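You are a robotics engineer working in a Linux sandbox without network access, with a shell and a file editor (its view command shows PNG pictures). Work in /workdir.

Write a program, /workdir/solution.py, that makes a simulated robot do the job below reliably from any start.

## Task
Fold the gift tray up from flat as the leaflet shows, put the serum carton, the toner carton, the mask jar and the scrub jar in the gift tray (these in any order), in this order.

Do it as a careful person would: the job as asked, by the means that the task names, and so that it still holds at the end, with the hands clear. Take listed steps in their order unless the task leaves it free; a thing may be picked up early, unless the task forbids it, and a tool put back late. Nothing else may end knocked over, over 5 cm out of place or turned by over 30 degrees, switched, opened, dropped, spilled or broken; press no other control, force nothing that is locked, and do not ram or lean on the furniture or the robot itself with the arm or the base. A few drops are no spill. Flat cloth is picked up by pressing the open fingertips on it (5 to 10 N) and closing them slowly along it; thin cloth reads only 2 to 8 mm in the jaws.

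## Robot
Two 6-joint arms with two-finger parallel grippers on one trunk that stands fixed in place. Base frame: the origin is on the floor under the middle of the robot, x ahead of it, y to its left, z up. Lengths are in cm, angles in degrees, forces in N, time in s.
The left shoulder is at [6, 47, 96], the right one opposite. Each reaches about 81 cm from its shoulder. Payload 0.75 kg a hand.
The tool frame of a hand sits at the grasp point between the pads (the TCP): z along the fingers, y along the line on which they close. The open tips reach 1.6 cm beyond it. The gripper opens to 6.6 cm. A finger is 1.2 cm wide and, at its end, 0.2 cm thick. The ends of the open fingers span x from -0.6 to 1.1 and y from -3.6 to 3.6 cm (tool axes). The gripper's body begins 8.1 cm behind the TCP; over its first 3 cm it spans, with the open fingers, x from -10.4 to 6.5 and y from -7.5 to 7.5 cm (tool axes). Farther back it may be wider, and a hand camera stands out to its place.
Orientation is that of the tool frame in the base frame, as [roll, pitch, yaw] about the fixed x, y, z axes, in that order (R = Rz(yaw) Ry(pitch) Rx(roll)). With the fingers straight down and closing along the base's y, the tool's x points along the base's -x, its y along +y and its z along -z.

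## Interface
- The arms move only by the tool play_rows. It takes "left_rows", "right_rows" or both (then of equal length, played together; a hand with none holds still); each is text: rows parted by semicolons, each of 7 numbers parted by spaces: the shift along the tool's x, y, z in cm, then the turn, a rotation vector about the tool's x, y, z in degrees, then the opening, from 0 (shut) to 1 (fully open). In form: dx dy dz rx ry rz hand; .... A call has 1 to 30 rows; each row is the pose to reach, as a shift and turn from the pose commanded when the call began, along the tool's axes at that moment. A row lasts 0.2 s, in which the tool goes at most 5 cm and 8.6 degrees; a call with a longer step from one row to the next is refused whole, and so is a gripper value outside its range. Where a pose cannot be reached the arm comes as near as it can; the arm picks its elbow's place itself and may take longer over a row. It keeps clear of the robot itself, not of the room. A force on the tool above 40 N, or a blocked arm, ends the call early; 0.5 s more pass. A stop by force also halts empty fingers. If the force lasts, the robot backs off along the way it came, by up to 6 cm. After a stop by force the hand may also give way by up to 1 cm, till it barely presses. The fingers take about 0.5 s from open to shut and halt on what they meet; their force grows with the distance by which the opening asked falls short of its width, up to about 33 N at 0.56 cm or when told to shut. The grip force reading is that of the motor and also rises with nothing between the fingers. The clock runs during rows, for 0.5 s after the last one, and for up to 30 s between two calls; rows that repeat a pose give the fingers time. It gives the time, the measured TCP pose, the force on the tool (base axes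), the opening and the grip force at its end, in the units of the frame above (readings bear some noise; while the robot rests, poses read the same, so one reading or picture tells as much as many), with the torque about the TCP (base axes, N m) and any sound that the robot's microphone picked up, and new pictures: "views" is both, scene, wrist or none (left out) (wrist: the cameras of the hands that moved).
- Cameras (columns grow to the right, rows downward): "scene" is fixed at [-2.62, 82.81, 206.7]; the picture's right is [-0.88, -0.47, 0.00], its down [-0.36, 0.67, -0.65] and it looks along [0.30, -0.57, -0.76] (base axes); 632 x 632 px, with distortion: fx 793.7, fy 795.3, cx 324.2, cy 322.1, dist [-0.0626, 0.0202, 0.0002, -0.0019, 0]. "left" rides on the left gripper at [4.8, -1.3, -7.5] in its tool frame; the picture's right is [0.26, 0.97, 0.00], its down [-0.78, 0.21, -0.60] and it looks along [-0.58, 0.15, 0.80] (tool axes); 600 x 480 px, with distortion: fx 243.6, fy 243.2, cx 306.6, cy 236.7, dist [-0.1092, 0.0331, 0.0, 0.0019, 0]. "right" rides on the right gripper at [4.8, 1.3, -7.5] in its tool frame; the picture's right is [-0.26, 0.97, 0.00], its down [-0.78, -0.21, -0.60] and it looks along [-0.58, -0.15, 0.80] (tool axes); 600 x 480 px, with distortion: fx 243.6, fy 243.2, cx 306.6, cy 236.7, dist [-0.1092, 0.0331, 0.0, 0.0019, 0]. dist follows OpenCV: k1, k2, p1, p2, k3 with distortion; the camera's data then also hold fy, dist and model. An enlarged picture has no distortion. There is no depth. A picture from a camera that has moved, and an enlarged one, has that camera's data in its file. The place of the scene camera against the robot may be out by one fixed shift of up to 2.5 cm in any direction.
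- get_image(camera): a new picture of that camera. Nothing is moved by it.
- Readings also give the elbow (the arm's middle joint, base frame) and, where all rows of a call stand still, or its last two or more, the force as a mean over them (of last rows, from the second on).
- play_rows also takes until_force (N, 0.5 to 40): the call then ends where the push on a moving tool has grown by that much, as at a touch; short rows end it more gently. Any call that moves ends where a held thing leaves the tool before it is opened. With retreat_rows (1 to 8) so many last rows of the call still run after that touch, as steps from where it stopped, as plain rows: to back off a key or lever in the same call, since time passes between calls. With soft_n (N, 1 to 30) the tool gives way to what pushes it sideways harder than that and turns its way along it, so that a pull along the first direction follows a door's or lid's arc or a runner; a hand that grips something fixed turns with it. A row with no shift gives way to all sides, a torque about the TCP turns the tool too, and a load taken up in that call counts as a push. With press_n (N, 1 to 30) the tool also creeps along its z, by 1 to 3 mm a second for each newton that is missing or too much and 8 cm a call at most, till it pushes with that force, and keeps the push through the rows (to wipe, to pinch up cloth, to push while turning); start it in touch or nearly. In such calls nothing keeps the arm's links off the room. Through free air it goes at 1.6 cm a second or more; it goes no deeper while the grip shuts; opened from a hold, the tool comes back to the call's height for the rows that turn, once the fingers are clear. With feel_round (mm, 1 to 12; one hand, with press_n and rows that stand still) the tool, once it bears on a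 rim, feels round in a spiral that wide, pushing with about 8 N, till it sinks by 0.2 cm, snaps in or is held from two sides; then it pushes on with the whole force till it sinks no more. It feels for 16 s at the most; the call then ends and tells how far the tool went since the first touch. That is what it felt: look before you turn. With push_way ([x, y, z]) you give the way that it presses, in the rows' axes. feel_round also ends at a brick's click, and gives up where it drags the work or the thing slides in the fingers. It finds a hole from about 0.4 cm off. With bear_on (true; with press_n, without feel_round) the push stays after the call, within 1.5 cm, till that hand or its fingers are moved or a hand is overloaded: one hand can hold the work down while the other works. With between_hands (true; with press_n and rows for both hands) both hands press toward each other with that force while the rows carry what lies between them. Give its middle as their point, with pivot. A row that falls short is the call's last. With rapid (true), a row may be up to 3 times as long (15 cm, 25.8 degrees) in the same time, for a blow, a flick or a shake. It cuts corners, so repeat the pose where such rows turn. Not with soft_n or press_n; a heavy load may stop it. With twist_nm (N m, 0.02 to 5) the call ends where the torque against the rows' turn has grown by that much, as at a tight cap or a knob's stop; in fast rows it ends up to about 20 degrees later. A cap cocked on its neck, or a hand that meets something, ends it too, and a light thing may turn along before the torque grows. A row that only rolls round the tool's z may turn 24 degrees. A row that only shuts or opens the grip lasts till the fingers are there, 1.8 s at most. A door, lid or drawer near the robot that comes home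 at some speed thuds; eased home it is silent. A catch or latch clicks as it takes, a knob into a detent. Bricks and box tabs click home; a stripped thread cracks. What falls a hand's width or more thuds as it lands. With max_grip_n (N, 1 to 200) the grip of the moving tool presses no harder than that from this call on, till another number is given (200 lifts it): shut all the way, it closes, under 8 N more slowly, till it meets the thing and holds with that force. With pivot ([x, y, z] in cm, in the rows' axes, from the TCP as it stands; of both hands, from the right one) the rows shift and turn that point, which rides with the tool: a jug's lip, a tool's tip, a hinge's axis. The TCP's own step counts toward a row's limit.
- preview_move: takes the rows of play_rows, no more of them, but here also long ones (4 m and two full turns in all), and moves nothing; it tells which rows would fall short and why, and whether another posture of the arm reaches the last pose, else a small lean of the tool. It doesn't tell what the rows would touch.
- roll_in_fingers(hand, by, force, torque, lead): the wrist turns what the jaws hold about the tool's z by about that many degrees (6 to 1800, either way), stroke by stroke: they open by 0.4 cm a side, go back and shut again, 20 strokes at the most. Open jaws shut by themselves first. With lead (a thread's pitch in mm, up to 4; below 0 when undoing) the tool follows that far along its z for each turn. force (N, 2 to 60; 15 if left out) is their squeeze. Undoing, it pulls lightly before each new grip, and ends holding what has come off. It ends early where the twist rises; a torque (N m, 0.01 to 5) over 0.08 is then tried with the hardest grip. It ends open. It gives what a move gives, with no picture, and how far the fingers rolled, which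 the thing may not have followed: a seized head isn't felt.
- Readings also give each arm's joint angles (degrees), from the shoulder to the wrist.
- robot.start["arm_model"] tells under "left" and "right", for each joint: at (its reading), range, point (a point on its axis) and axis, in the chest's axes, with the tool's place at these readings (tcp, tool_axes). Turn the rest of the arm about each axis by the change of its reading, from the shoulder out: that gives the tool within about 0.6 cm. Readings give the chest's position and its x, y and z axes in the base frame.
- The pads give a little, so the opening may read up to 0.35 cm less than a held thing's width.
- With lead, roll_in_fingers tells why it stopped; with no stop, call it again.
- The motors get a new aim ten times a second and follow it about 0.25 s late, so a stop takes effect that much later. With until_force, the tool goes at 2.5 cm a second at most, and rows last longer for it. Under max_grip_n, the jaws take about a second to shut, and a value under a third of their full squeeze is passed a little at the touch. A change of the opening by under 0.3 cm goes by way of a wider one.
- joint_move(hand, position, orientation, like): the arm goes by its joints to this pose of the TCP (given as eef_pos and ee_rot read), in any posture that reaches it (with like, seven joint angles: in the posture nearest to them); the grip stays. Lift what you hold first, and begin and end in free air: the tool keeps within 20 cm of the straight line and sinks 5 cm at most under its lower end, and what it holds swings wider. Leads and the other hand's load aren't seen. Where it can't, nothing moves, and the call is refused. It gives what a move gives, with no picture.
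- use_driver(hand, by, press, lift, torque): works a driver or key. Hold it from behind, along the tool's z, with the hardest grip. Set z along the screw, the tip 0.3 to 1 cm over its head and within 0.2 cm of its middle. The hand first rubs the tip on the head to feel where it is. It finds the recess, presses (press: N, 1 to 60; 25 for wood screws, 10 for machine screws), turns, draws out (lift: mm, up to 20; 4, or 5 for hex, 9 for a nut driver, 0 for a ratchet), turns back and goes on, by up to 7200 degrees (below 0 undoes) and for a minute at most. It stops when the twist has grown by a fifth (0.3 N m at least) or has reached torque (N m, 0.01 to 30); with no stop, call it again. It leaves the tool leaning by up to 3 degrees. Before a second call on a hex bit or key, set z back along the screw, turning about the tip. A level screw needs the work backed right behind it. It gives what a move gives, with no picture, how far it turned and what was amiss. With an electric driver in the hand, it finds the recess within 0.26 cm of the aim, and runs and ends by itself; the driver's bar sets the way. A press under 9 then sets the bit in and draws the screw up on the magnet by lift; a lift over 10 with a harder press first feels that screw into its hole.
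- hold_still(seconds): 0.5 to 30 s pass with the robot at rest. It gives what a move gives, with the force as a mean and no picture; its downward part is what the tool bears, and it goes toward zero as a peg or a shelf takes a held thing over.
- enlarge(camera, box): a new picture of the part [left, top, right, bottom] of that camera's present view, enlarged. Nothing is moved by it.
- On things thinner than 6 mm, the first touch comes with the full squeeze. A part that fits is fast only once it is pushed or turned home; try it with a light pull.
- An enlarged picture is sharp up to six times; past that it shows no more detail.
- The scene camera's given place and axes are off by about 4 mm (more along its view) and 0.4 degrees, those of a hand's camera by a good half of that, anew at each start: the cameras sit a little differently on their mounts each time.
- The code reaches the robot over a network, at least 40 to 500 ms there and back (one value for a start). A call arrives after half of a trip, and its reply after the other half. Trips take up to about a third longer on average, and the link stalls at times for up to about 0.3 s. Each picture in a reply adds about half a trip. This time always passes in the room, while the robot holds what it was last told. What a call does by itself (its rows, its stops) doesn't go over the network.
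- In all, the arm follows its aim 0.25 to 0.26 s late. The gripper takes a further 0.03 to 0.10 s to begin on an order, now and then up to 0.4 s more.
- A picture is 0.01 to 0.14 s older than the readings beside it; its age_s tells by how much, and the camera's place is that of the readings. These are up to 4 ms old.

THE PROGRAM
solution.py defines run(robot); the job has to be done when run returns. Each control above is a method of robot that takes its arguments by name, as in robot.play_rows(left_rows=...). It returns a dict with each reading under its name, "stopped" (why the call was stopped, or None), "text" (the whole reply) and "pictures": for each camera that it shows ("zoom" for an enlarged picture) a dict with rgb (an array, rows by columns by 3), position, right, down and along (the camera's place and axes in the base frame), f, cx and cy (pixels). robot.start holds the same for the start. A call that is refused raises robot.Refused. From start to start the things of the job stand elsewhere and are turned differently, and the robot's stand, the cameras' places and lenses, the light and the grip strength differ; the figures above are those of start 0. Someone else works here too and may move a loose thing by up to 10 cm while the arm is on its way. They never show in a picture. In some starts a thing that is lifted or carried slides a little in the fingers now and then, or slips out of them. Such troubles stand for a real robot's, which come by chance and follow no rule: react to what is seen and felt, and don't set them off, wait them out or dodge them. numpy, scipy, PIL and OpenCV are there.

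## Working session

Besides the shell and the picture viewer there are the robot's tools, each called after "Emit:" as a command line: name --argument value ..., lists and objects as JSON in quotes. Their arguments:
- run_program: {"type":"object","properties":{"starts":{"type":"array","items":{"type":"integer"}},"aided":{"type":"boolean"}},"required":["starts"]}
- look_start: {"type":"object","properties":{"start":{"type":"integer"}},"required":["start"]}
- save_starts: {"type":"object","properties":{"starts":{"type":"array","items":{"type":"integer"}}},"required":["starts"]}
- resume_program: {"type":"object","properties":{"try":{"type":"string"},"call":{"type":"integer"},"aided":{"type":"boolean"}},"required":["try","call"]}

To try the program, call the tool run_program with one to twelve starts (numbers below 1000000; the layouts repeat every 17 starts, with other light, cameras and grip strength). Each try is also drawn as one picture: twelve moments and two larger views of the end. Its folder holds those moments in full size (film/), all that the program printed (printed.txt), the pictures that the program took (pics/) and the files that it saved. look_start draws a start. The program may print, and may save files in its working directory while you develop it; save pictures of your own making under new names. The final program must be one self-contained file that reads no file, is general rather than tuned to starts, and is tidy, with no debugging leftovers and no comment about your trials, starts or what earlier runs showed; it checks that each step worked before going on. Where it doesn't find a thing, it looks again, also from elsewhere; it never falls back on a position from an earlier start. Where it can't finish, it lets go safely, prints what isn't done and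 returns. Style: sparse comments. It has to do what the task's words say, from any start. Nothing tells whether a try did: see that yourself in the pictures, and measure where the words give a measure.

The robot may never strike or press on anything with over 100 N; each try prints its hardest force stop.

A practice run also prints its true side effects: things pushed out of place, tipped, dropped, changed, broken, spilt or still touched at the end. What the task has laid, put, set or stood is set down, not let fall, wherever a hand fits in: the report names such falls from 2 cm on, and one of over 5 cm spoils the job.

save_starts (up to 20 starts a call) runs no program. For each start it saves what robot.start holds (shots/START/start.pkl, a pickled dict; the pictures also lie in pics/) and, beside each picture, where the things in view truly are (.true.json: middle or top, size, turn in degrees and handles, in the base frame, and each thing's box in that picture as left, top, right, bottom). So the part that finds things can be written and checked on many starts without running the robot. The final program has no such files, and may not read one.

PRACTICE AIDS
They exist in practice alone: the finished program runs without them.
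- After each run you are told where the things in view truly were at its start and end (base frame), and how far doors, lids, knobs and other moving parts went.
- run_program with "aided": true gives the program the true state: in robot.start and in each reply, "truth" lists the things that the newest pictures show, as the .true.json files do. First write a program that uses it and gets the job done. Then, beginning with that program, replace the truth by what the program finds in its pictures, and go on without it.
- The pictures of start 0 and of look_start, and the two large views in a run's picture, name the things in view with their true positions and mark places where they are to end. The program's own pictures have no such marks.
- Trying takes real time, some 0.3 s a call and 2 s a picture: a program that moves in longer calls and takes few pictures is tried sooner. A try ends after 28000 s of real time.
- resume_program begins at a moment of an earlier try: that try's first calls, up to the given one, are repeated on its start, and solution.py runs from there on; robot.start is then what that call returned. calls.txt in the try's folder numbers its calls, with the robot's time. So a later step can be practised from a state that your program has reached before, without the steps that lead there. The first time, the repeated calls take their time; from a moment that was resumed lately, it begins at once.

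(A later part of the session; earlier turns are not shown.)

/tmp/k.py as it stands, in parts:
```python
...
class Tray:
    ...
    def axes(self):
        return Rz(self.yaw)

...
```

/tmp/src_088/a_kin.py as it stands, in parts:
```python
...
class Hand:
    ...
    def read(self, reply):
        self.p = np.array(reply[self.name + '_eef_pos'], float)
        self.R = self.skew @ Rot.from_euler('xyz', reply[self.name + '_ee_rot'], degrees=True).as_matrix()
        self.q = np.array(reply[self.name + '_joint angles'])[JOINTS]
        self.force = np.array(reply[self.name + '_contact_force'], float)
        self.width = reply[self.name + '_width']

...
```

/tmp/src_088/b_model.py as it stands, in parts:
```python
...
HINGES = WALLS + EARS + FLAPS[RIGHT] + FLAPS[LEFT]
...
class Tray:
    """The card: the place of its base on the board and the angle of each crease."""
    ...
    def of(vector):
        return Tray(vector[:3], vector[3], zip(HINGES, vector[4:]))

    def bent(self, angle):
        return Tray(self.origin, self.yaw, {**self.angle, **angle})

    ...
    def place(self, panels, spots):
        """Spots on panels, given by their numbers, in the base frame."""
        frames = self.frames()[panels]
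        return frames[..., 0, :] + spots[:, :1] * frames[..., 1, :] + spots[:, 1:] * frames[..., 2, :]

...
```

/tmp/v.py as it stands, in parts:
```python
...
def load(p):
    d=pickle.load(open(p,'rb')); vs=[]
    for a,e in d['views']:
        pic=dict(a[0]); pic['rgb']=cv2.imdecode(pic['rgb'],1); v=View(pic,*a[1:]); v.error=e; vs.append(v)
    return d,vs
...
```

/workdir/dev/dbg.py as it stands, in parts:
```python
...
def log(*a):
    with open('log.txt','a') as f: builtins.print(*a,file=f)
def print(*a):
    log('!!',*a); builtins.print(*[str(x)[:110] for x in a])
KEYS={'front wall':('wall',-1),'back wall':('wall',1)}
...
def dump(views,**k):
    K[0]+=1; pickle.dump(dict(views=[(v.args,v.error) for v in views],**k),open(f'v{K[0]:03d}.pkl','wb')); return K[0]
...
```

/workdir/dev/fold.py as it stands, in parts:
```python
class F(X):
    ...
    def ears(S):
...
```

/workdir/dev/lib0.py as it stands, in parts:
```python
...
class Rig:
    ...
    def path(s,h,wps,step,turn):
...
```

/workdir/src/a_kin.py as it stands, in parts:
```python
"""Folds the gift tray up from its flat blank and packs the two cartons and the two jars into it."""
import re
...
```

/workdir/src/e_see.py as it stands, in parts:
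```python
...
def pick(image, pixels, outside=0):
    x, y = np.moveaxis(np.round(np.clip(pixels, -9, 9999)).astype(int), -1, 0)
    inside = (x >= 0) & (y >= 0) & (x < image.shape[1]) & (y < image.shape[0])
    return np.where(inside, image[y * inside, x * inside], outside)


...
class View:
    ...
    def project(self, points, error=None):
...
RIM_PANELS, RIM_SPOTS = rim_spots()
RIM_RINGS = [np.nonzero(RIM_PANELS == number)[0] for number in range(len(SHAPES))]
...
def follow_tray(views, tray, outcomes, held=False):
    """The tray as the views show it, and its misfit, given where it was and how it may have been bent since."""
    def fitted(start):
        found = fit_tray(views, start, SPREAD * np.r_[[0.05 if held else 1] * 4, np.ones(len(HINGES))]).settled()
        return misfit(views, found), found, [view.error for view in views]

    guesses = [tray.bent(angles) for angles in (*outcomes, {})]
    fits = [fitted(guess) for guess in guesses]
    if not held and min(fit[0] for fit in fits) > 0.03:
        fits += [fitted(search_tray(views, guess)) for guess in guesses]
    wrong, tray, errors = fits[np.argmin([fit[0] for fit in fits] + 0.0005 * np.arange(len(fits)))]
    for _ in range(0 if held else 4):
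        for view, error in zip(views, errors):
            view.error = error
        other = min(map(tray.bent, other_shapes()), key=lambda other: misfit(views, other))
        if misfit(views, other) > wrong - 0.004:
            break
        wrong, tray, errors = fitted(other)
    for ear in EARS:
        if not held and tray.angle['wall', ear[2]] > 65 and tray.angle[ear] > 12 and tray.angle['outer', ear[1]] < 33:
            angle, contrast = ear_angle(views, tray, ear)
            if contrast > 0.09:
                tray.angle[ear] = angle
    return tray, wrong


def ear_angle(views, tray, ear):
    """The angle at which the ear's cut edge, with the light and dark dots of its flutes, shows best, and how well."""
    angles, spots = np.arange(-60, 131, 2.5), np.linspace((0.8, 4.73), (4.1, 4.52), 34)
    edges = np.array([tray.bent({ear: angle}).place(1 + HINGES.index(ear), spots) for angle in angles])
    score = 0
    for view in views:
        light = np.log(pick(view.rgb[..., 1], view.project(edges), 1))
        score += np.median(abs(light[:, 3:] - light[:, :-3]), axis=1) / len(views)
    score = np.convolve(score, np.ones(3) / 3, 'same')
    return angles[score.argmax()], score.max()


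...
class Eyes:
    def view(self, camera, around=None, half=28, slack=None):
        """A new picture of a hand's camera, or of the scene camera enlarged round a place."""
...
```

```bash
cd /workdir && for r in 089_start148 089_start147; do echo == $r; awk "/STEP fold in the left back/{f=1} /STEP close/{f=0} f" runs/$r/log.txt | grep -E "STEP|fold_ear|hold|!!|LOOK" | sed -E 's/ w[0-9.]+ e\[[^]]*\] o[-0-9.]+//; s/ q5=[0-9]+//' | cut -c1-190 | head -60; done
```

```text
== 089_start148
STEP fold in the left back ear 1
[138] fold_ear l [11.1  9.7  6.9] F[-6.  2.  0.] bw=83 fw=81 lbe=-39 lfe=87 rbe=88 rfe=89 T39.7,7.9,3
[139] hold r [ 4.5 -7.6  2.4] F[0. 1. 2.] bw=83 fw=81 lbe=-39 lfe=87 rbe=88 rfe=89 T39.7,7.9,3
[141] hold r [ 5.7 -8.1  0.2] F[-7. -4. 20.] bw=83 fw=81 lbe=-36 lfe=87 rbe=88 rfe=89 T40.1,8.0,3
[142] fold_ear l [11.1  9.6  1.5] F[ 1. -0.  2.] bw=83 fw=81 lbe=-36 lfe=87 rbe=88 rfe=89 T40.1,8.0,3
[143] fold_ear l [ 4.8 15.7  1.7][ 9.8 15.7  1.7] F[ 5. -1. -2.] bw=83 fw=81 lbe=55 lfe=87 rbe=88 rfe=89 T40.1,8.0,3
[144] fold_ear l [4.3 8.1 1.5][8.2 8.1 1.5] F[-4.  5.  1.] bw=83 fw=81 lbe=145 lfe=87 rbe=88 rfe=89 T40.1,8.0,3
[145] fold_ear l [6.  7.9 1.7][7.9 7.8 1.7] F[-6.  4.  1.] bw=83 fw=81 lbe=165 lfe=87 rbe=88 rfe=89 T40.0,7.9,4
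[146] fold_ear l [ 3.4 12.  10. ][ 9.3 12.  10. ] F[ 5. -2. -3.] bw=82 fw=81 lbe=88 lfe=87 rbe=88 rfe=89 T40.0,7.9,4
LOOK v11 t=332 [40.   8.1 74.8  4.5] w=0.008 fw=83 bw=84 rfe=92 rbe=90 lfe=85 lbe=45 | bw=82 fw=81 lbe=88 lfe=87 rbe=88 rfe=89 T40.0,7.9,4
STEP fold in the left back ear 2
[152] fold_ear l [11.2  9.6  7. ] F[-6.  3.  1.] bw=82 fw=81 lbe=88 lfe=87 rbe=88 rfe=89 T40.0,7.9,4
[153] hold r [ 4.5 -7.7  2.6] F[0. 2. 2.] bw=82 fw=81 lbe=88 lfe=87 rbe=88 rfe=89 T40.0,7.9,4
[155] hold r [ 5.6 -7.8  0.3] F[-2.  2. 19.] bw=81 fw=81 lbe=88 lfe=87 rbe=88 rfe=89 T40.1,8.0,5
[156] fold_ear l [11.1  9.6  1.6] F[1. 0. 2.] bw=81 fw=81 lbe=88 lfe=87 rbe=88 rfe=89 T40.1,8.0,5
[157] fold_ear l [ 4.7 15.5  1.6][ 9.7 15.5  1.5] F[ 5. -1. -4.] bw=81 fw=81 lbe=88 lfe=87 rbe=88 rfe=89 T40.1,8.0,5
[158] fold_ear l [4.4 8.1 1.6][8.3 8.1 1.6] F[-6.  3.  1.] bw=81 fw=81 lbe=148 lfe=87 rbe=88 rfe=89 T40.2,8.0,5
[159] fold_ear l [6.  7.9 1.7][7.9 7.9 1.7] F[-6.  2.  2.] bw=82 fw=81 lbe=166 lfe=87 rbe=88 rfe=89 T40.1,8.0,5
[160] fold_ear l [ 3.4 12.  10. ][ 9.3 12.  10. ] F[ 6. -3. -3.] bw=81 fw=81 lbe=93 lfe=87 rbe=88 rfe=89 T40.2,8.0,5
LOOK v12 t=363 [40.1  8.1 74.8  4.9] w=0.008 fw=84 bw=83 rfe=92 rbe=90 lfe=88 lbe=48 | bw=81 fw=81 lbe=93 lfe=87 rbe=88 rfe=89 T40.2,8.0,5
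STEP fold in the left back ear 3
[166] fold_ear l [11.   9.6  6.9] F[-6.  2.  1.] bw=81 fw=81 lbe=93 lfe=87 rbe=88 rfe=89 T40.2,8.0,5
[167] hold r [ 4.4 -7.6  2.4] F[1. 1. 1.] bw=81 fw=81 lbe=93 lfe=87 rbe=88 rfe=89 T40.2,8.0,5
[169] hold r [ 5.6 -7.8  0.3] F[-1.  2. 17.] bw=80 fw=81 lbe=93 lfe=87 rbe=88 rfe=89 T40.2,8.0,5
[170] fold_ear l [11.1  9.6  1.5] F[-1.  0.  2.] bw=80 fw=81 lbe=93 lfe=87 rbe=88 rfe=89 T40.2,8.0,5
[171] fold_ear l [ 4.7 15.4  1.6][ 9.6 15.4  1.6] F[ 6. -1. -3.] bw=80 fw=81 lbe=93 lfe=87 rbe=88 rfe=89 T40.3,8.0,5
[172] fold_ear l [4.3 8.1 1.5][8.3 8.1 1.5] F[-4.  2.  2.] bw=80 fw=81 lbe=147 lfe=87 rbe=88 rfe=89 T40.3,8.0,5
[173] fold_ear l [6.1 7.8 1.7][8.1 7.8 1.7] F[-2.  0.  1.] bw=81 fw=81 lbe=169 lfe=87 rbe=88 rfe=89 T40.2,7.9,5
[174] fold_ear l [ 3.4 12.  10. ][ 9.2 12.  10. ] F[ 4. -2. -2.] bw=81 fw=81 lbe=97 lfe=87 rbe=88 rfe=89 T40.2,7.9,5
LOOK v13 t=394 [40.2  8.1 74.8  5.6] w=0.007 fw=83 bw=83 rfe=90 rbe=90 lfe=88 lbe=42 | bw=81 fw=81 lbe=97 lfe=87 rbe=88 rfe=89 T40.2,7.9,5
STEP fold in the left back ear 4
[180] fold_ear l [11.1  9.6  7.1] F[-5.  2.  2.] bw=81 fw=81 lbe=97 lfe=87 rbe=88 rfe=89 T40.2,7.9,5
[181] hold r [ 4.5 -7.7  2.5] F[2. 1. 2.] bw=81 fw=81 lbe=97 lfe=87 rbe=88 rfe=89 T40.2,7.9,5
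[183] hold r [ 5.5 -7.7  0.3] F[-6. -2. 18.] bw=80 fw=81 lbe=97 lfe=87 rbe=88 rfe=89 T40.3,8.0,5
[184] fold_ear l [11.2  9.5  1.6] F[0. 0. 2.] bw=80 fw=81 lbe=97 lfe=87 rbe=88 rfe=89 T40.3,8.0,5
[185] fold_ear l [ 4.7 15.5  1.5][ 9.6 15.5  1.5] F[ 5. -2. -4.] bw=80 fw=81 lbe=97 lfe=87 rbe=88 rfe=89 T40.3,8.0,6
[186] fold_ear l [4.3 8.  1.5][8.2 8.1 1.5] F[-4.  4.  0.] bw=80 fw=81 lbe=148 lfe=87 rbe=88 rfe=89 T40.3,8.0,6
[187] fold_ear l [6.1 7.8 1.8][8.  7.8 1.8] F[-4.  1.  1.] bw=81 fw=81 lbe=168 lfe=87 rbe=88 rfe=89 T40.3,7.9,6
[188] fold_ear l [ 3.5 12.   9.9][ 9.5 12.   9.9] F[ 6. -2. -1.] bw=81 fw=81 lbe=99 lfe=87 rbe=88 rfe=89 T40.3,7.9,6
LOOK v14 t=424 [40.2  8.  74.8  6.1] w=0.007 fw=83 bw=83 rfe=92 rbe=90 lfe=88 lbe=110 | bw=81 fw=81 lbe=99 lfe=87 rbe=88 rfe=89 T40.3,7.9,6
STEP fold in the left back ear 5
[219] fold_ear l [11.1  9.6  7. ] F[-5.  2.  2.] bw=91 fw=92 lbe=98 lfe=87 rbe=88 rfe=89 row=22 T39.8,7.7,7
[220] hold r [ 4.5 -7.7  2.5] F[ 0. -1.  1.] bw=91 fw=92 lbe=98 lfe=87 rbe=88 rfe=89 row=22 T39.8,7.7,7
[222] hold r [ 5.4 -7.6  0.3] F[-7. -2. 18.] bw=82 fw=92 lbe=98 lfe=87 rbe=88 rfe=89 row=22 T39.9,7.7,7
[223] fold_ear l [11.   9.5  1.6] F[ 0. -0.  2.] bw=82 fw=92 lbe=98 lfe=87 rbe=88 rfe=89 row=22 T39.9,7.7,7
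[224] fold_ear l [ 4.7 15.5  1.6][ 9.6 15.5  1.6] F[ 5. -2. -3.] bw=82 fw=92 lbe=98 lfe=87 rbe=88 rfe=89 row=21 T39.9,7.7,7
[225] fold_ear l [4.4 8.1 1.6][8.4 8.1 1.6] F[-5.  4.  2.] bw=82 fw=92 lbe=148 lfe=87 rbe=88 rfe=89 row=21 T39.9,7.7,8
[226] fold_ear l [6.  7.9 1.7][8.  7.9 1.7] F[-5.  1.  1.] bw=82 fw=92 lbe=165 lfe=87 rbe=88 rfe=89 row=21 T39.9,7.7,8
[227] fold_ear l [ 3.4 12.  10. ][ 9.3 12.   9.9] F[ 4. -3. -2.] bw=81 fw=92 lbe=99 lfe=87 rbe=88 rfe=89 row=21 T40.0,7.7,8
LOOK v17 t=513 [39.9  7.8 74.8  7.8] w=0.008 fw=94 bw=83 rfe=92 rbe=90 lfe=88 lbe=98 row=23 | bw=81 fw=92 lbe=99 lfe=87 rbe=88 rfe=89 row=21 T40.0,7.7,8
== 089_start147
STEP fold in the left back ear 1
[164] fold_ear l [10.8  9.6  6.7] F[-8.  6.  0.] bw=84 fw=80 lbe=-41 lfe=88 rbe=86 rfe=84 T40.9,-6.1,-3
[165] hold r [ 4.3 -7.5  2.4] F[0. 1. 2.] bw=84 fw=80 lbe=-41 lfe=88 rbe=86 rfe=84 T40.9,-6.1,-3
[167] hold r [ 5.7 -8.   0.3] F[-10.  -5.  23.] bw=84 fw=80 lbe=-41 lfe=88 rbe=86 rfe=84 T41.1,-6.0,-3
[168] fold_ear l [11.3  9.7  1.4] F[-8.  6.  1.] bw=84 fw=80 lbe=-41 lfe=88 rbe=86 rfe=84 T41.1,-6.0,-3
[169] fold_ear l [ 5.1 15.7  1.5][10.  15.9  1.9] F[ 7. -4. -2.] bw=84 fw=80 lbe=57 lfe=88 rbe=86 rfe=84 T41.1,-6.0,-3
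[170] fold_ear l [4.5 8.2 1.4][8.4 8.4 1.7] F[-6.  7.  1.] bw=84 fw=80 lbe=147 lfe=88 rbe=86 rfe=84 T41.1,-6.0,-3
[171] fold_ear l [5.9 8.  1.5][7.9 8.1 1.6] F[-7.  6.  2.] bw=84 fw=80 lbe=164 lfe=88 rbe=86 rfe=84 T40.9,-6.1,-2
[172] fold_ear l [ 3.  12.1 10. ][ 8.9 12.4 10.5] F[ 7. -5. -2.] bw=83 fw=80 lbe=86 lfe=88 rbe=86 rfe=84 T40.9,-6.1,-2
LOOK v16 t=345 [40.5 -6.3 74.8 -2.2] w=0.012 fw=83 bw=85 rfe=88 rbe=88 lfe=88 lbe=-45 | bw=83 fw=80 lbe=86 lfe=88 rbe=86 rfe=84 T41.0,-6.1,-2
STEP fold in the left back ear 2
[178] fold_ear l [10.9  9.6  6.5] F[-9.  7. -0.] bw=83 fw=80 lbe=86 lfe=88 rbe=86 rfe=84 T41.0,-6.1,-2
[179] hold r [ 4.5 -7.7  2.6] F[0. 0. 2.] bw=83 fw=80 lbe=86 lfe=88 rbe=86 rfe=84 T41.0,-6.1,-2
[181] hold r [ 5.5 -7.8  0.3] F[-5. -1. 17.] bw=83 fw=80 lbe=86 lfe=88 rbe=85 rfe=84 T41.1,-6.0,-2
[182] fold_ear l [11.   9.5  1.5] F[-0. -1.  2.] bw=83 fw=80 lbe=86 lfe=88 rbe=85 rfe=84 T41.1,-6.0,-2
[183] fold_ear l [ 4.8 15.5  1.4][ 9.8 15.5  1.4] F[ 7. -5. -3.] bw=83 fw=80 lbe=86 lfe=88 rbe=85 rfe=84 T41.1,-6.0,-2
[184] fold_ear l [4.4 8.2 1.5][8.4 8.2 1.5] F[-7.  7.  3.] bw=83 fw=80 lbe=146 lfe=88 rbe=85 rfe=84 T41.1,-6.0,-2
[185] fold_ear l [6.  7.8 1.6][7.9 7.8 1.6] F[-9.  7.  1.] bw=86 fw=80 lbe=164 lfe=88 rbe=85 rfe=84 T41.0,-6.1,-1
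[186] fold_ear l [ 3.3 12.2  9.9][ 9.3 12.2  9.9] F[ 6. -7. -2.] bw=85 fw=80 lbe=90 lfe=88 rbe=85 rfe=84 T41.0,-6.1,-1
LOOK v17 t=370 [40.5 -6.3 74.8 -1.6] w=0.013 fw=83 bw=86 rfe=88 rbe=90 lfe=88 lbe=88 | bw=85 fw=80 lbe=90 lfe=88 rbe=85 rfe=84 T41.0,-6.1,-1
```

```bash
cd /workdir && for r in 089_start145 089_start147; do echo == $r; grep -n -B8 -A12 "left the tool" runs/$r/log.txt | sed -E 's/ e\[[^]]*\] o[-0-9.]+//; s/ q5=[0-9]+//; s/ bw=.*//' | cut -c1-170 | tail -30; done
```

```text
== 089_start145
171-[219] roll_over r [ -0.1 -15.3   8.8][-0.1 -8.7  8.8] w6.61 F[ 0. -1. -2.]
172-[220] let_go l [-0.1  5.1  8.6] w0.01 F[-1. -0. -3.]
173-LOOK v16 t=449 [ 40.6 -11.5  74.7   1.1] w=0.011 fw=93
174-STEP seat the right tabs 1
175-[228] seat_tabs r [ -0.  -11.6   6.5] w0.00 F[2. 0. 2.]
176-[229] seat_tabs r [ -0.1 -11.5   5.2] w0.00 F[-0. -1. 18.]
--
202-[257] raise_flap l [-0.2  7.4 10. ][-0.3 13.1  6.7] w6.60 F[-5.  8.  2.]
203-[258] raise_flap l [-0.6  4.9  8.2][-0.4 10.6  5.1] w6.50 F[ 0. -2. 10.]
204-[259] raise_flap l [-0.2 15.3 15.2][-0.2 21.  12. ] w6.61 F[ 2. -3. -2.]
205-[260] peek l [ 0.1 15.9 16.8][ 0.1 22.3 15. ] w6.61 F[-4.  5. -1.]
206-LOOK v19 t=526 [ 39.5 -11.4  74.7  -1.4] w=0.028 fw=93
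207-[263] roll_over l [-0.1 18.   5.9][-0.1 20.8  4.7] w3.01 F[ 1. -2.  2.]
208-[264] roll_over l [ 0.  12.7  7. ][-0.  18.8  4.5] w6.61 F[-4.  6.  2.]
209-[265] roll_over l [0.1 9.  5.8][-0.  15.1  3.3] w6.61 F[-4.  7.  3.]
210:   >> stopped in row 11 (left hand): the held thing left the tool; the commanded pose is now the measured one
211-[267] roll_over l [-0.4  9.1  2.4][-0.4 12.2  2.3] w3.06 F[-0.  3.  7.]
212:   >> stopped in row 4 (left hand): the held thing left the tool; the commanded pose is now the measured one
213-[269] roll_over l [-0.4 10.3  0.7][-0.4 12.8  0.8] w2.54 F[-7. 16.  8.]
214-[270] roll_over l [-0.3 11.9  0.3][-0.3 12.7  0.3] w0.84 F[ 5. -5.  2.]
215-[271] roll_over l [-0.4 11.8  1. ][-0.4 12.8  1. ] w0.99 F[  8. -11.  -5.]
216-[272] roll_over l [-0.4 11.9  1.1][-0.4 12.7  1.1] w0.86 F[  7. -11.   1.]
217-   >> heard: click, click
218-[273] roll_over l [-0.3 11.8  0.7][-0.3 12.7  0.7] w0.92 F[-2. -1. 22.]
219-[274] roll_over l [-0.3  8.6  8.7][-0.3 15.2  8.8] w6.58 F[ 0.  0. -2.]
220-[275] let_go r [-0.2 -4.7  8.8] w0.02 F[-1. -0. -3.]
221-LOOK v20 t=568 [ 39.6 -11.6  74.7  -1.9] w=0.014 fw=94
222-STEP seat the left tabs 1
223-[283] seat_tabs l [ 0.1 11.9  6.5] w0.00 F[ 2. -2.  2.]
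224-[284] seat_tabs l [ 0.  11.8  5. ] w0.00 F[ 5. -6. 19.]
== 089_start147
253-[302] roll_over l [-0.4 10.7  0.3][-0.4 12.8  0.4] w2.16 F[ 2. -3. -2.]
254-[303] roll_over l [-0.4 10.7  0.3][-0.4 12.8  0.1] w2.11 F[ 10. -16.  -7.]
255-[304] roll_over l [-0.5 10.8  0.5][-0.5 12.8  0. ] w2.06 F[  9. -15.  -5.]
256-[305] roll_over l [-0.5 10.8  0.7][-0.5 12.7  0.1] w1.99 F[  6. -12.  -2.]
257-[306] roll_over l [-0.3 10.1  0.4][-0.3 12.9  0.5] w2.82 F[-8. 14.  1.]
258-[307] roll_over l [-0.1 12.   0.4][-0.1 12.8  0.4] w0.84 F[-4.  6. -1.]
--
308-LOOK v32 t=741 [40.3 -6.6 74.7 -1.8] w=0.022 fw=95
309-SPOT v serum carton n=3 [40.8  0.6 76.8] -2 s=0.68 ([41.4, 1.0, 76.8], -2.0)
310-STEP put the toner carton in the tray 1
311-[373] approach r [ 15.2 -34.6   9.5][ 10.1 -30.4   9.5] w6.58 F[-6. -2.  1.]
312-[374] approach r [ 15.2 -34.7   5.1][ 10.2 -30.5   5.1] w6.58 F[ 1. -1.  2.]
313-SPOT v33 toner carton n=1 [ 52.2 -39.2  76.4] 50 s=0.80 ([52.5, -39.1, 76.5], -133.0)
314-[376] transfer r [ 15.1 -34.7   0.4][ 10.3 -30.3   0.4] w6.58 F[1. 0. 2.]
315-[377] transfer r [ 13.8 -33.7   0.3][ 11.3 -31.4   0.3] w3.43 F[ 0. -0.  3.]
316:   >> stopped in row 6 (right hand): the held thing left the tool; the commanded pose is now the measured one
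317-[378] transfer r [ 12.7 -32.5   7.5] w0.00 F[ 0. -0. -0.]
318:!! stopped in row 6 (right hand): the held thing left the tool; the commanded pose is now the measured one
319-[379] back_off l [-8.2 42.  20.6][-3.7 46.8 20.6] w6.59 F[-2. -0.  0.]
320-[380] back_off r [ 13.1 -32.9  11. ][ 12.2 -32.1  11. ] w1.29 F[ 0. -1. -4.]
321-LOOK v34 t=766 [40.3 -6.6 74.7 -1.8] w=0.022 fw=94
322-SPOT v35 toner carton n=3 [ 50.9 -40.7  76.3] 52 s=0.45 ([51.0, -40.5, 76.5], -134.0)
323-SPOT v toner carton n=7 [ 50.7 -40.9  76.2] 45 s=0.78 ([51.0, -40.5, 76.5], -134.0)
324-STEP put the toner carton in the tray 2
325-[394] approach r [ 13.7 -36.6   9.3][  8.9 -32.1   9.2] w6.60 F[-6. -1.  1.]
326-[395] approach r [ 13.8 -36.5   5.1][  9.  -32.    5.1] w6.60 F[-0.  1.  2.]
327-SPOT v36 toner carton n=1 [ 50.6 -40.4  76.3] 46 s=0.83 ([51.0, -40.5, 76.5], -134.0)
328-[397] transfer r [ 13.8 -36.1   0.5][  8.9 -31.7   0.5] w6.60 F[-0. -0.  2.]
329-[398] transfer r [ 12.7 -35.    0.4][ 10.1 -32.7   0.4] w3.45 F[ 3. -0.  6.]
330-[399] transfer r [ 12.7 -34.9   7.3][ 10.1 -32.7   7.3] w3.45 F[ 0. -0. -4.]
```

```bash
cd /workdir && cat dev/off.py; cat /tmp/v.py | head -30; ls dev
```

```text
import pickle,time
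exec(open('/workdir/solution.py').read().split('# ======== development')[0])
np.set_printoptions(precision=1, suppress=True, linewidth=200)
class R:
    start=pickle.load(open('/workdir/shots/13/start.pkl','rb'))
def job_at(x,y):
    J=Job(R); J.tray=Tray([x,y,74.8],0,dict(zip(HINGES,[90]*6+[90,88,92]*2))); J.board=Thing('board',BOARD,np.array([x+2,y,74.4]),0)
    return J
import sys,pickle,cv2,numpy as np
sys.path.insert(0,'/workdir')
from solution import *
def load(p):
    d=pickle.load(open(p,'rb')); vs=[]
    for a,e in d['views']:
        pic=dict(a[0]); pic['rgb']=cv2.imdecode(pic['rgb'],1); v=View(pic,*a[1:]); v.error=e; vs.append(v)
    return d,vs
if __name__=='__main__':
    out=[]
    for p in sys.argv[1:]:
        d,vs=load(p); v=vs[0]; th=Thing(d['name'],d['size'],*d['found'])
        im=np.clip(v.rgb-8,0,255).astype(np.uint8)[...,::-1].copy()
        for x,y in v.project(th.outline()+UP*th.size[2]/2): cv2.circle(im,(int(x),int(y)),1,(0,0,255),-1)
        v.off_colour(th.name,th.centre[None]); u=np.nan_to_num(np.clip(255-v.unlike[th.name]*85,0,255)).astype(np.uint8)
        out.append(np.hstack([im,cv2.cvtColor(u,cv2.COLOR_GRAY2BGR)]))
    cv2.imwrite('/tmp/m.png',np.vstack(out))
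aid.py
arm.py
bad.py
com.py
dbg.py
e1.py
e10.py
e11.py
e12.py
e13.py
e14.py
e15.py
e16.py
e17.py
e18.py
e19.py
e2.py
e20.py
e21.py
e22.py
e23.py
e24.py
e25.py
e26.py
e27.py
e28.py
e29.py
e3.py
e30.py
e31.py
e32.py
e33.py
e34.py
e35.py
e36.py
e37.py
e4.py
e5.py
e6.py
e7.py
e8.py
e9.py
ears.py
fake.py
fold.py
k1.py
k2.py
k3.py
kin.py
lib0.py
off.py
pt.py
r1.py
r2.py
r3.py
res16.py
res7.py
rig.py
surv.py
```

```bash
cd /workdir && cat dev/ears.py | head -60; cat > /tmp/ear1.py <<'E'
import sys; sys.path.insert(0,'/tmp'); sys.path.insert(0,'/workdir')
from v import *
out=[]
for p,ear in ((sys.argv[1],('ear',1,1)),(sys.argv[2],('ear',1,1))):
    d,vs=load(p); t=Tray.of(d['tray']); row=[]
    print({k:round(a) for k,a in t.angle.items()}, ear_angle(vs,t,ear))
    for v in vs:
        im=np.clip(v.rgb-8,0,255).astype(np.uint8)[...,::-1].copy()
        c=v.project(t.origin+t.axes@[7,13,3]); h=int(np.linalg.norm(v.project(t.origin+t.axes@[7,21,3])-c))+10
        im=cv2.getRectSubPix(im,(2*h,2*h),tuple(map(float,c))); s=500/(2*h); im=cv2.resize(im,(500,500))
        pts=v.project(t.place(RIM_PANELS,RIM_SPOTS)[RIM_RINGS[1+HINGES.index(ear)]])
        for x,y in (pts-c+h)*s: cv2.circle(im,(int(x),int(y)),1,(0,255,0),-1)
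        row.append(im)
    out.append(np.hstack(row))
cv2.imwrite('/tmp/m.png',np.vstack(out))
E
python3 /tmp/ear1.py runs/089_start148/v011.pkl runs/089_start147/v016.pkl
```

```text
import sys,re,glob
for f in sorted(sum([glob.glob(f'/workdir/runs/{p}*/log.txt') for p in sys.argv[1:]],[])):
    L=[l for l in open(f) if l.startswith(('LOOK','STEP'))]; out=[]
    for i,l in enumerate(L):
        if l.startswith('STEP') and i+1<len(L) and L[i+1].startswith('LOOK'):
            a,b=[re.search(r'T(-?[\d.]+),(-?[\d.]+),(-?\d+)',x) for x in (L[i-1],L[i+1])]
            if not(a and b): continue
            d=[float(b[k])-float(a[k]) for k in (1,2,3)]
            if 'ear' in l.split(): out.append(''.join(w[0] for w in l.split()[4:6])+f'({d[0]:.1f},{d[1]:.1f},{d[2]:.0f})')
    print(f.split('/')[-2],*out)
{('wall', -1): 83, ('wall', 1): 84, ('ear', -1, -1): 92, ('ear', -1, 1): 90, ('ear', 1, -1): 85, ('ear', 1, 1) (np.float64(45.0), np.float64(0.13474011172850925))
{('wall', -1): 83, ('wall', 1): 85, ('ear', -1, -1): 88, ('ear', -1, 1): 88, ('ear', 1, -1): 88, ('ear', 1, 1) (np.float64(-45.0), np.float64(0.10509633769591648))
```

View /tmp/m.png

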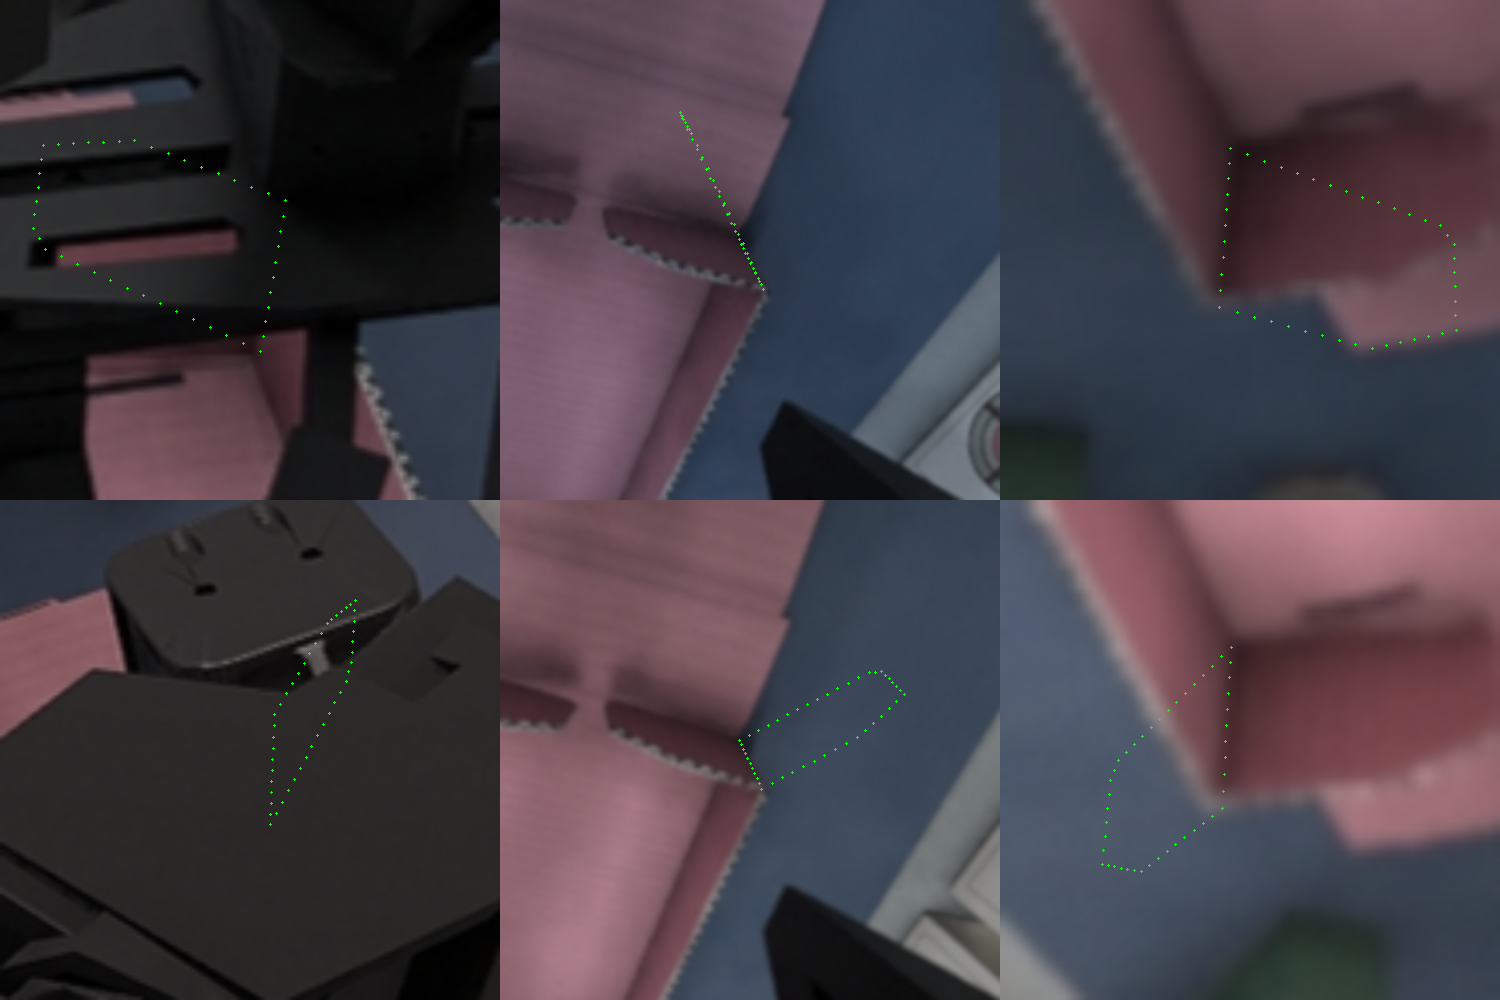

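```bash
cd /workdir && cat > /tmp/ear2.py <<'E'
import sys,glob; sys.path.insert(0,'/tmp'); sys.path.insert(0,'/workdir')
from v import *
from multiprocessing import Pool
def scores(view,tray,ear):
    angles, spots = np.arange(-60, 131, 2.5), np.linspace((0.8, 4.73), (4.1, 4.52), 34)
    edges = np.array([tray.bent({ear: angle}).place(1 + HINGES.index(ear), spots) for angle in angles])
    light = np.log(pick(view.rgb[..., 1], view.project(edges), 1))
    return np.median(abs(light[:, 3:] - light[:, :-3]), axis=1)
def one(p):
    d=pickle.load(open(p,'rb'))
    if 'tray' not in d or d['held'] or not d['truth']: return []
    t=Tray.of(d['tray']); res=[]; vs=None
    for name,k in KEYS.items():
        if k[0]!='ear': continue
        tr=d['truth'].get('gift tray '+name)
        if tr is None: continue
        if t.angle['wall',k[2]]>65 and t.angle['outer',k[1]]<33 and (tr['now']>5 or t.angle[k]>12):
            if vs is None: vs=load(p)[1]
            res.append((p,k,tr['now'],t.angle[k],[scores(v,t,k) for v in vs]))
    return res
if __name__=='__main__':
    ps=sorted(glob.glob('/workdir/runs/08[2-9]*/v*.pkl'))
    with Pool(4) as P: r=sum(P.map(one,ps,8),[])
    pickle.dump(r,open('/tmp/ears.pkl','wb')); print(len(ps),len(r))
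E
nproc; time python3 /tmp/ear2.py
cat > /tmp/ear3.py <<'E'
import pickle,numpy as np
r=pickle.load(open('/tmp/ears.pkl','rb')); A=np.arange(-60,131,2.5)
def ev(name,f):
    e=[];c=[];bad=[]
    for p,k,tr,got,s in r:
        own,oth=(s[1],s[2]) if k[1]==1 else (s[2],s[1])
        sc=np.convolve(f(s[0],own,oth),np.ones(3)/3,'same'); e.append(A[sc.argmax()]-tr); c.append(sc.max())
        if abs(e[-1])>12: bad.append((p[14:-4],k[1:],round(tr),A[sc.argmax()],round(c[-1],2)))
    e=np.array(e);c=np.array(c); g=abs(e)<=12
    print(name,len(e),'bad',len(bad),'good contrast pct',np.percentile(c[g],[0,1,5,50]).round(2),'std',e[g].std().round(1)); print('  ',bad[:14])
ev('all',lambda s,o,x:(s+o+x)/3); ev('own',lambda s,o,x:o); ev('hands',lambda s,o,x:(o+x)/2)
E
python3 /tmp/ear3.py
```

```text
2
662 523
all 523 bad 13 good contrast pct [0.09 0.1  0.13 0.25] std 2.0
   [('085_start134/v014', (1, -1), 92, np.float64(75.0), np.float64(0.21)), ('085_start134/v014', (1, 1), 86, np.float64(65.0), np.float64(0.23)), ('085_start134/v016', (1, -1), 92, np.float64(62.5), np.float64(0.17)), ('086_start138/v014', (1, -1), 92, np.float64(37.5), np.float64(0.13)), ('086_start138/v015', (1, -1), 95, np.float64(62.5), np.float64(0.24)), ('086_start138/v016', (1, -1), 98, np.float64(-57.5), np.float64(0.15)), ('089_start147/v016', (1, 1), 86, np.float64(-45.0), np.float64(0.11)), ('089_start148/v011', (1, 1), 88, np.float64(45.0), np.float64(0.13)), ('089_start148/v012', (1, 1), 93, np.float64(47.5), np.float64(0.18)), ('089_start148/v013', (1, 1), 97, np.float64(42.5), np.float64(0.15)), ('089_start148/v016', (1, 1), 98, np.float64(35.0), np.float64(0.19)), ('089_start148/v019', (1, 1), 98, np.float64(30.0), np.float64(0.15)), ('089_start148/v021', (1, 1), 98, np.float64(80.0), np.float64(0.19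))]
own 523 bad 0 good contrast pct [0.17 0.19 0.22 0.33] std 1.8
   []
hands 523 bad 0 good contrast pct [0.11 0.12 0.14 0.21] std 1.6
   []
real	0m56.250s
user	1m42.296s
sys	0m5.832s
```

```bash
cd /workdir && python3 - <<'E'
p='src/e_see.py'; s=open(p).read()
s=s.replace("""            angle, contrast = ear_angle(views, tray, ear)
            if contrast > 0.09:""","""            angle, contrast = ear_angle(views[ear[1]], tray, ear)
            if contrast > 0.12:""")
s=s.replace("""def ear_angle(views, tray, ear):""","""def ear_angle(view, tray, ear):""")
s=s.replace("""    score = 0
    for view in views:
        light = np.log(pick(view.rgb[..., 1], view.project(edges), 1))
        score += np.median(abs(light[:, 3:] - light[:, :-3]), axis=1) / len(views)
    score = np.convolve(score, np.ones(3) / 3, 'same')
""","""    light = np.log(pick(view.rgb[..., 1], view.project(edges), 1))
    score = np.convolve(np.median(abs(light[:, 3:] - light[:, :-3]), axis=1), np.ones(3) / 3, 'same')
""")
s=s.replace('''"""The tray as the views show it, and its misfit, given where it was and how it may have been bent since."""''','''"""The tray as the views show it, and its misfit, given where it was and how it may have been bent since.
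    Unless the tray is held, the views are those of the scene, the left and the right camera."""''')
open(p,'w').write(s)
E
grep -n -B12 -A22 '!!' runs/089_start145/log.txt | sed -E 's/ e\[[^]]*\] o[-0-9.]+//; s/ q5=[0-9]+//; s/ bw=.*//' | cut -c1-170 | head -60; for r in 145 146 147 148; do echo $r; awk "/STEP fold in/{f=1} /STEP close/{f=0} f" runs/089_start$r/log.txt | grep -E "hold" | grep -E "F\[[^]]* [12][0-9]\.\]" | sed -E 's/.*(bw=[0-9]+ fw=[0-9]+).* (T.*)/\1 \2/' | tr '\n' '|'; echo; done
```

```text
10-SPOT v mask jar n=15 [27.8 11.2 76.7] 0 s=0.57 ([27.7, 11.8, 76.8], 101.0)
11-SPOT v mask jar n=19 [28.5 12.3 76.7] 0 s=1.00 ([27.7, 11.8, 76.8], 101.0)
12-STEP clear the toner carton away 1
13-[37] approach r [19.  -3.5  9.2][12.7 -1.8  9.2] w6.59 F[-10.  -6.  -1.]  T40.9,-10.8,2
14-[38] approach r [19.2 -3.5  4.9][12.9 -1.7  4.9] w6.59 F[1. 1. 1.]  T40.9,-10.8,2
15-SPOT v3 toner carton n=1 [ 57.8 -13.   76.4] 82 s=0.72 ([57.3, -13.1, 76.5], 77.0)
16-[40] transfer r [19.5 -3.8  0.4][13.2 -2.1  0.4] w6.59 F[-0.  1.  2.]  T40.9,-10.8,2
17-[41] transfer r [18.  -3.4  0.2][14.7 -2.5  0.3] w3.40 F[-2. -1.  3.]  T40.9,-10.8,2
18-[42] transfer r [18.  -3.5  7.2][14.7 -2.6  7.2] w3.40 F[ 1.  0. -5.]  T40.9,-10.8,2
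19-[43] set_down r [ 11.7 -30.9   7.5][  9.3 -28.5   7.5] w3.40 F[ 7.  0. -3.]  T40.9,-10.8,2
20-   >> stopped in row 5 (right hand): the held thing left the tool; the commanded pose is now the measured one
21-[44] set_down r [ 10.6 -29.7   3.7] w0.01 F[1. 0. 0.]  T40.9,-10.8,2
22:!! stopped in row 5 (right hand): the held thing left the tool; the commanded pose is now the measured one
23-[45] back_off l [-6.  46.8 20.1][-1.2 51.3 20.1] w6.58 F[-1.  0.  1.]  T40.9,-10.8,2
24-[46] back_off r [ 10.8 -30.2  11.2][  9.9 -29.3  11.2] w1.28 F[-1. -0. -2.]  T40.9,-10.8,2
25-LOOK v4 t=87 [ 41.1 -10.9  74.7   2.2] w=0.005  |  T40.9,-10.8,2
26-SPOT v5 toner carton n=3 [ 57.6 -13.3  76.4] 78 s=0.00 ([52.6, -40.2, 76.5], 46.0)
27-SPOT v toner carton n=7 [ 52.8 -40.5  76.4] 46 s=0.78 ([52.6, -40.2, 76.5], 46.0)
28-STEP raise the front wall 1
29-[59] hold r [10.1  5.9  2.2] w0.00 F[-8. -5.  2.]  T40.9,-10.8,2
30-[60] touch r [10.5  6.1  0.6] w0.00 F[-11.  -8.  13.]  T41.0,-10.8,2
31-[61] hold r [10.4  6.   0.2] w0.00 F[ 4.  8. 23.]  T41.0,-10.8,2
32-[62] feel l [-4.6 10.   1.9][0.9 7.  3.8] w6.58 F[ 0. -1.  1.]  T41.0,-10.8,2
33-[63] touch l [-4.6 10.1  0.7][0.9 7.1 2.6] w6.58 F[-3.  6. 17.]  T41.0,-10.8,2
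34-[64] start_long_walls l [-4.7 10.2  3.8][0.8 7.2 5.7] w6.58 F[ 1.  0. -4.]  T41.0,-10.8,2
35-[65] feel l [-13.7   9.9   2. ][-8.2  6.9  3.9] w6.58 F[1. 0. 2.]  T41.0,-10.9,2
36-[66] touch l [-13.8  10.1   0.5][-8.3  7.1  2.4] w6.58 F[-3.  7. 16.]  T41.0,-10.9,2
37-[67] start_long_walls l [-12.7   9.9   0.5][-7.4  6.6  2.5] w6.58 F[-18.  10.  12.]  T41.0,-10.9,2
38-[68] start_long_walls l [-12.5   9.9   3.5][-7.2  6.6  5.6] w6.58 F[-9.  0. -5.]
39-[69] start_long_walls l [-5.8 11.4 11.9][-0.4  8.3 14.1] w6.58 F[-1.  0. -3.]
40-[70] start_long_walls l [-13.4  10.1   0.7][-7.1 10.6  2.3] w6.58 F[0. 0. 2.]
41-[71] start_long_walls l [-4.2  9.8 13.4][ 2.  10.4 15.7] w6.58 F[-11.   8.   4.]
42-[72] start_long_walls l [-1.9 10.2 13.5] w0.30 F[ 6. -8.  0.]
43-[73] start_long_walls l [-5.5 10.1  7.2][-5.2 10.1  7.1] w0.32 F[-8.  6.  2.]
44-[74] start_long_walls l [-8.6  9.9  7.3][-4.8 10.3  8.5] w4.01 F[ 1. -2. -3.]
--
267-[336] approach r [ 16.8 -30.9   9.8][ 11.8 -26.6   9.8] w6.60 F[-7. -0. -1.]
268-[337] approach r [ 16.9 -31.    5.3][ 12.  -26.6   5.2] w6.60 F[2. 1. 1.]
269-SPOT v28 toner carton n=1 [ 53.2 -40.5  76.4] 45 s=0.72 ([52.7, -40.3, 76.5], 46.0)
270-[339] transfer r [ 17.1 -31.    0.7][ 12.  -26.8   0.7] w6.60 F[ 2. -0.  2.]
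271-[340] transfer r [ 15.8 -29.9   0.6][ 13.2 -27.7   0.6] w3.41 F[1. 0. 4.]
272-[341] transfer r [ 15.7 -30.    7.5][ 13.1 -27.8   7.5] w3.41 F[-0. -0. -5.]
273-[342] set_down r [ 0.1 -9.   7.9][ 0.  -5.6  7.9] w3.41 F[ 5.  5. -3.]
274-[343] set_down r [ 0.1 -9.   4. ][ 0.1 -5.5  4. ] w3.41 F[0. 1. 2.]
275-[344] set_down r [ 0.1 -8.9  1.3][ 0.1 -5.5  1.3] w3.41 F[-5. -4. 13.]
276-[345] set_down r [ 0.1 -9.6  9.8][ 0.1 -4.9  9.8] w4.63 F[ 1.  0. -4.]
277-LOOK v29 t=717 [ 39.5 -11.4  74.7  -2.4] w=0.020 fw=93
278-SPOT v toner carton n=3 [ 39.7 -18.3  76.7] -2 s=0.77 ([39.5, -18.5, 76.8], -2.0)
279:!! The tray is folded and packed.
145
bw=93 fw=84 T40.8,-11.4,-1|bw=92 fw=80 T40.7,-11.3,0|bw=90 fw=81 T41.1,-11.5,-2|bw=82 fw=81 T41.5,-11.4,-3|
146
bw=92 fw=83 T39.6,3.1,2|bw=92 fw=83 T39.9,3.3,4|bw=83 fw=83 T40.1,3.2,3|bw=80 fw=83 T40.9,3.5,1|
147
bw=92 fw=82 T40.6,-5.7,-1|bw=92 fw=80 T40.5,-5.8,-1|bw=87 fw=80 T41.0,-6.2,-2|bw=84 fw=80 T41.1,-6.0,-3|bw=83 fw=80 T41.1,-6.0,-2|
148
bw=92 fw=83 T39.3,7.9,5|bw=92 fw=82 T39.3,8.0,6|bw=83 fw=81 T39.9,7.8,5|bw=83 fw=81 T40.1,8.0,3|bw=81 fw=81 T40.1,8.0,5|bw=80 fw=81 T40.2,8.0,5|bw=80 fw=81 T40.3,8.0,5|bw=82 fw=92 T39.9,7.7,7|
```

```bash
cd /workdir && cat mkres dev/r3.py; grep -n -B3 -A3 "left the tool" runs/08[2-8]*/log.txt | grep '!!' | cut -c1-120; grep -n "STEP" runs/089_start146/log.txt; grep -n -A2 "STEP put" runs/089_start146/log.txt | cut -c1-100
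```

```text
#!/usr/bin/env python3
# mkres CODEFILE RUN:CALL ... : builds solution.py that resumes with the state logged before that call
import sys,re,glob,pickle,subprocess
import numpy as np
S={}
for a in sys.argv[2:]:
    r,c=a.split(':'); c=int(c)
    t=float(open(f'/workdir/runs/{r}/calls.txt').read().split('\n')[c-1].split()[1])
    off={'l':0,'r':0}; v=None
    for l in open(f'/workdir/runs/{r}/log.txt'):
        m=re.match(r'\[(\d+)\] \w+ ([lr]) .* o(-?[\d.]+) F',l)
        if m and int(m[1])>c: break
        if m: off[m[2]]=float(m[3])
        m=re.match(r'LOOK v(\d+) t=(\d+)',l)
        if m and int(m[2])<=t+1:
            v=int(m[1]); d=pickle.load(open(f'/workdir/runs/{r}/v{v:03d}.pkl','rb'))
            if len(d['views'])==3: full=d
    S[t]=dict(tray=d['tray'].round(2).tolist(),off={1:off['l'],-1:off['r']},errors={k:np.round(w[0][3],3).tolist() for k,w in zip((0,1,-1),full['views'])},
              colours={k:(np.round(w[0][1][0],3).tolist(),float(w[0][1][1])) for k,w in zip((0,1,-1),full['views'])})
open('/tmp/state.py','w').write(f'''
STATES={S!r}
def resumed(robot):
    job=Job(robot); s=STATES[min(STATES,key=lambda t:abs(t-robot.start['time']))]
    job.tray=Tray.of(np.array(s['tray'])); job.errors={{k:np.array(e) for k,e in s['errors'].items()}}
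    job.colours={{k:(np.array(c[0]),c[1]) for k,c in s['colours'].items()}}
    for side,h in job.rig.hands.items():
        h.offset[2]=s['off'][side]; h.skew=rotation(job.errors[side][:3]); h.read(robot.start)
    for t in robot.start.get('truth') or []: job.rig.truth[t['name']]=t
    log('RESUMED',job.tray.vector()[:4],job.rig.ang())
    return job
''')
subprocess.run(['/workdir/mk3','dev/dbg.py','/tmp/state.py',sys.argv[1]])
def run(robot):
    job=resumed(robot); T=job.rig.truth; side=RIGHT if job.tray.angle['outer',RIGHT]<78 else LEFT; h=job.rig.hands[side]
    w=job.tip(0, side * 19, 16, job.posture(side, 15, 0, 0), OPEN)
    job.rig.jump(side,w); job.go(side,[w])
    job.let_go(-side,6); g=job.rig.hands[-side]; job.rig.jump(-side,Way(*g.pose(g.goal),0)); job.hold(-side, 0, -side * 5, 20, spin=0, height=3)
    if job.tray.angle['outer',side]<30:
        job.raise_flap(side); job.peek(side)
    job.roll_over(side)
    print(h.clicks,job.rig.ang())
runs/086_start152/log.txt:260:!! stopped in row 6 (left hand): the held thing left the tool; the commanded pose is now t
12:STEP clear the toner carton away 1
25:STEP clear the scrub jar away 1
39:STEP raise the front wall 1
59:STEP raise the front wall 2
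68:STEP raise the back wall 1
81:STEP fold in the right front ear 1
93:STEP fold in the left front ear 1
105:STEP fold in the right back ear 1
117:STEP fold in the left back ear 1
129:STEP close the right end 1
151:STEP close the right end 2
186:STEP seat the right tabs 1
191:STEP close the left end 1
199:STEP close the left end 2
236:STEP seat the left tabs 1
241:STEP put the scrub jar in the tray 1
254:STEP put the mask jar in the tray 1
267:STEP put the toner carton in the tray 1
280:STEP put the serum carton in the tray 1
241:STEP put the scrub jar in the tray 1
242-[301] approach r [  3.8 -37.1  10. ][  4.  -30.5  10. ] w6.57 e[0.  0.1 0. ] o-0.3 F[ 0. -0.  2.
243-[302] approach r [  3.7 -37.1   5.5][  3.9 -30.6   5.5] w6.57 e[-0.   0.1  0.1] o-0.3 F[ 0. -0. 
--
254:STEP put the mask jar in the tray 1
255-[316] approach l [11.8 37.1  9.1][12.1 43.7  9.1] w6.63 e[ 0. -0. -0.] o0.2 F[-6.  0.  0.] q5=59
256-[317] approach l [11.8 37.1  4.7][12.  43.7  4.7] w6.63 e[ 0.  -0.1  0.1] o0.2 F[ 1. -0.  2.] q5
--
267:STEP put the toner carton in the tray 1
268-[331] approach r [ 16.5 -28.6   9.7][ 10.  -28.3   9.7] w6.58 e[-0.  -0.1 -0. ] o-0.3 F[-8. -3. 
269-[332] approach r [ 16.6 -28.7   5.2][ 10.  -28.5   5.2] w6.58 e[ 0.1 -0.2 -0. ] o-0.3 F[1. 0. 2.
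--
280:STEP put the serum carton in the tray 1
281-[346] approach l [-7.8 35.6  9.1][-5.3 41.7  9.1] w6.59 e[ 0.1 -0.1  0.1] o0.2 F[ 4. -1. -1.] q5
282-[347] approach l [-7.8 35.6  4.7][-5.3 41.8  4.6] w6.59 e[ 0.1 -0.1  0.1] o0.2 F[ 0. -1.  2.] q5
```

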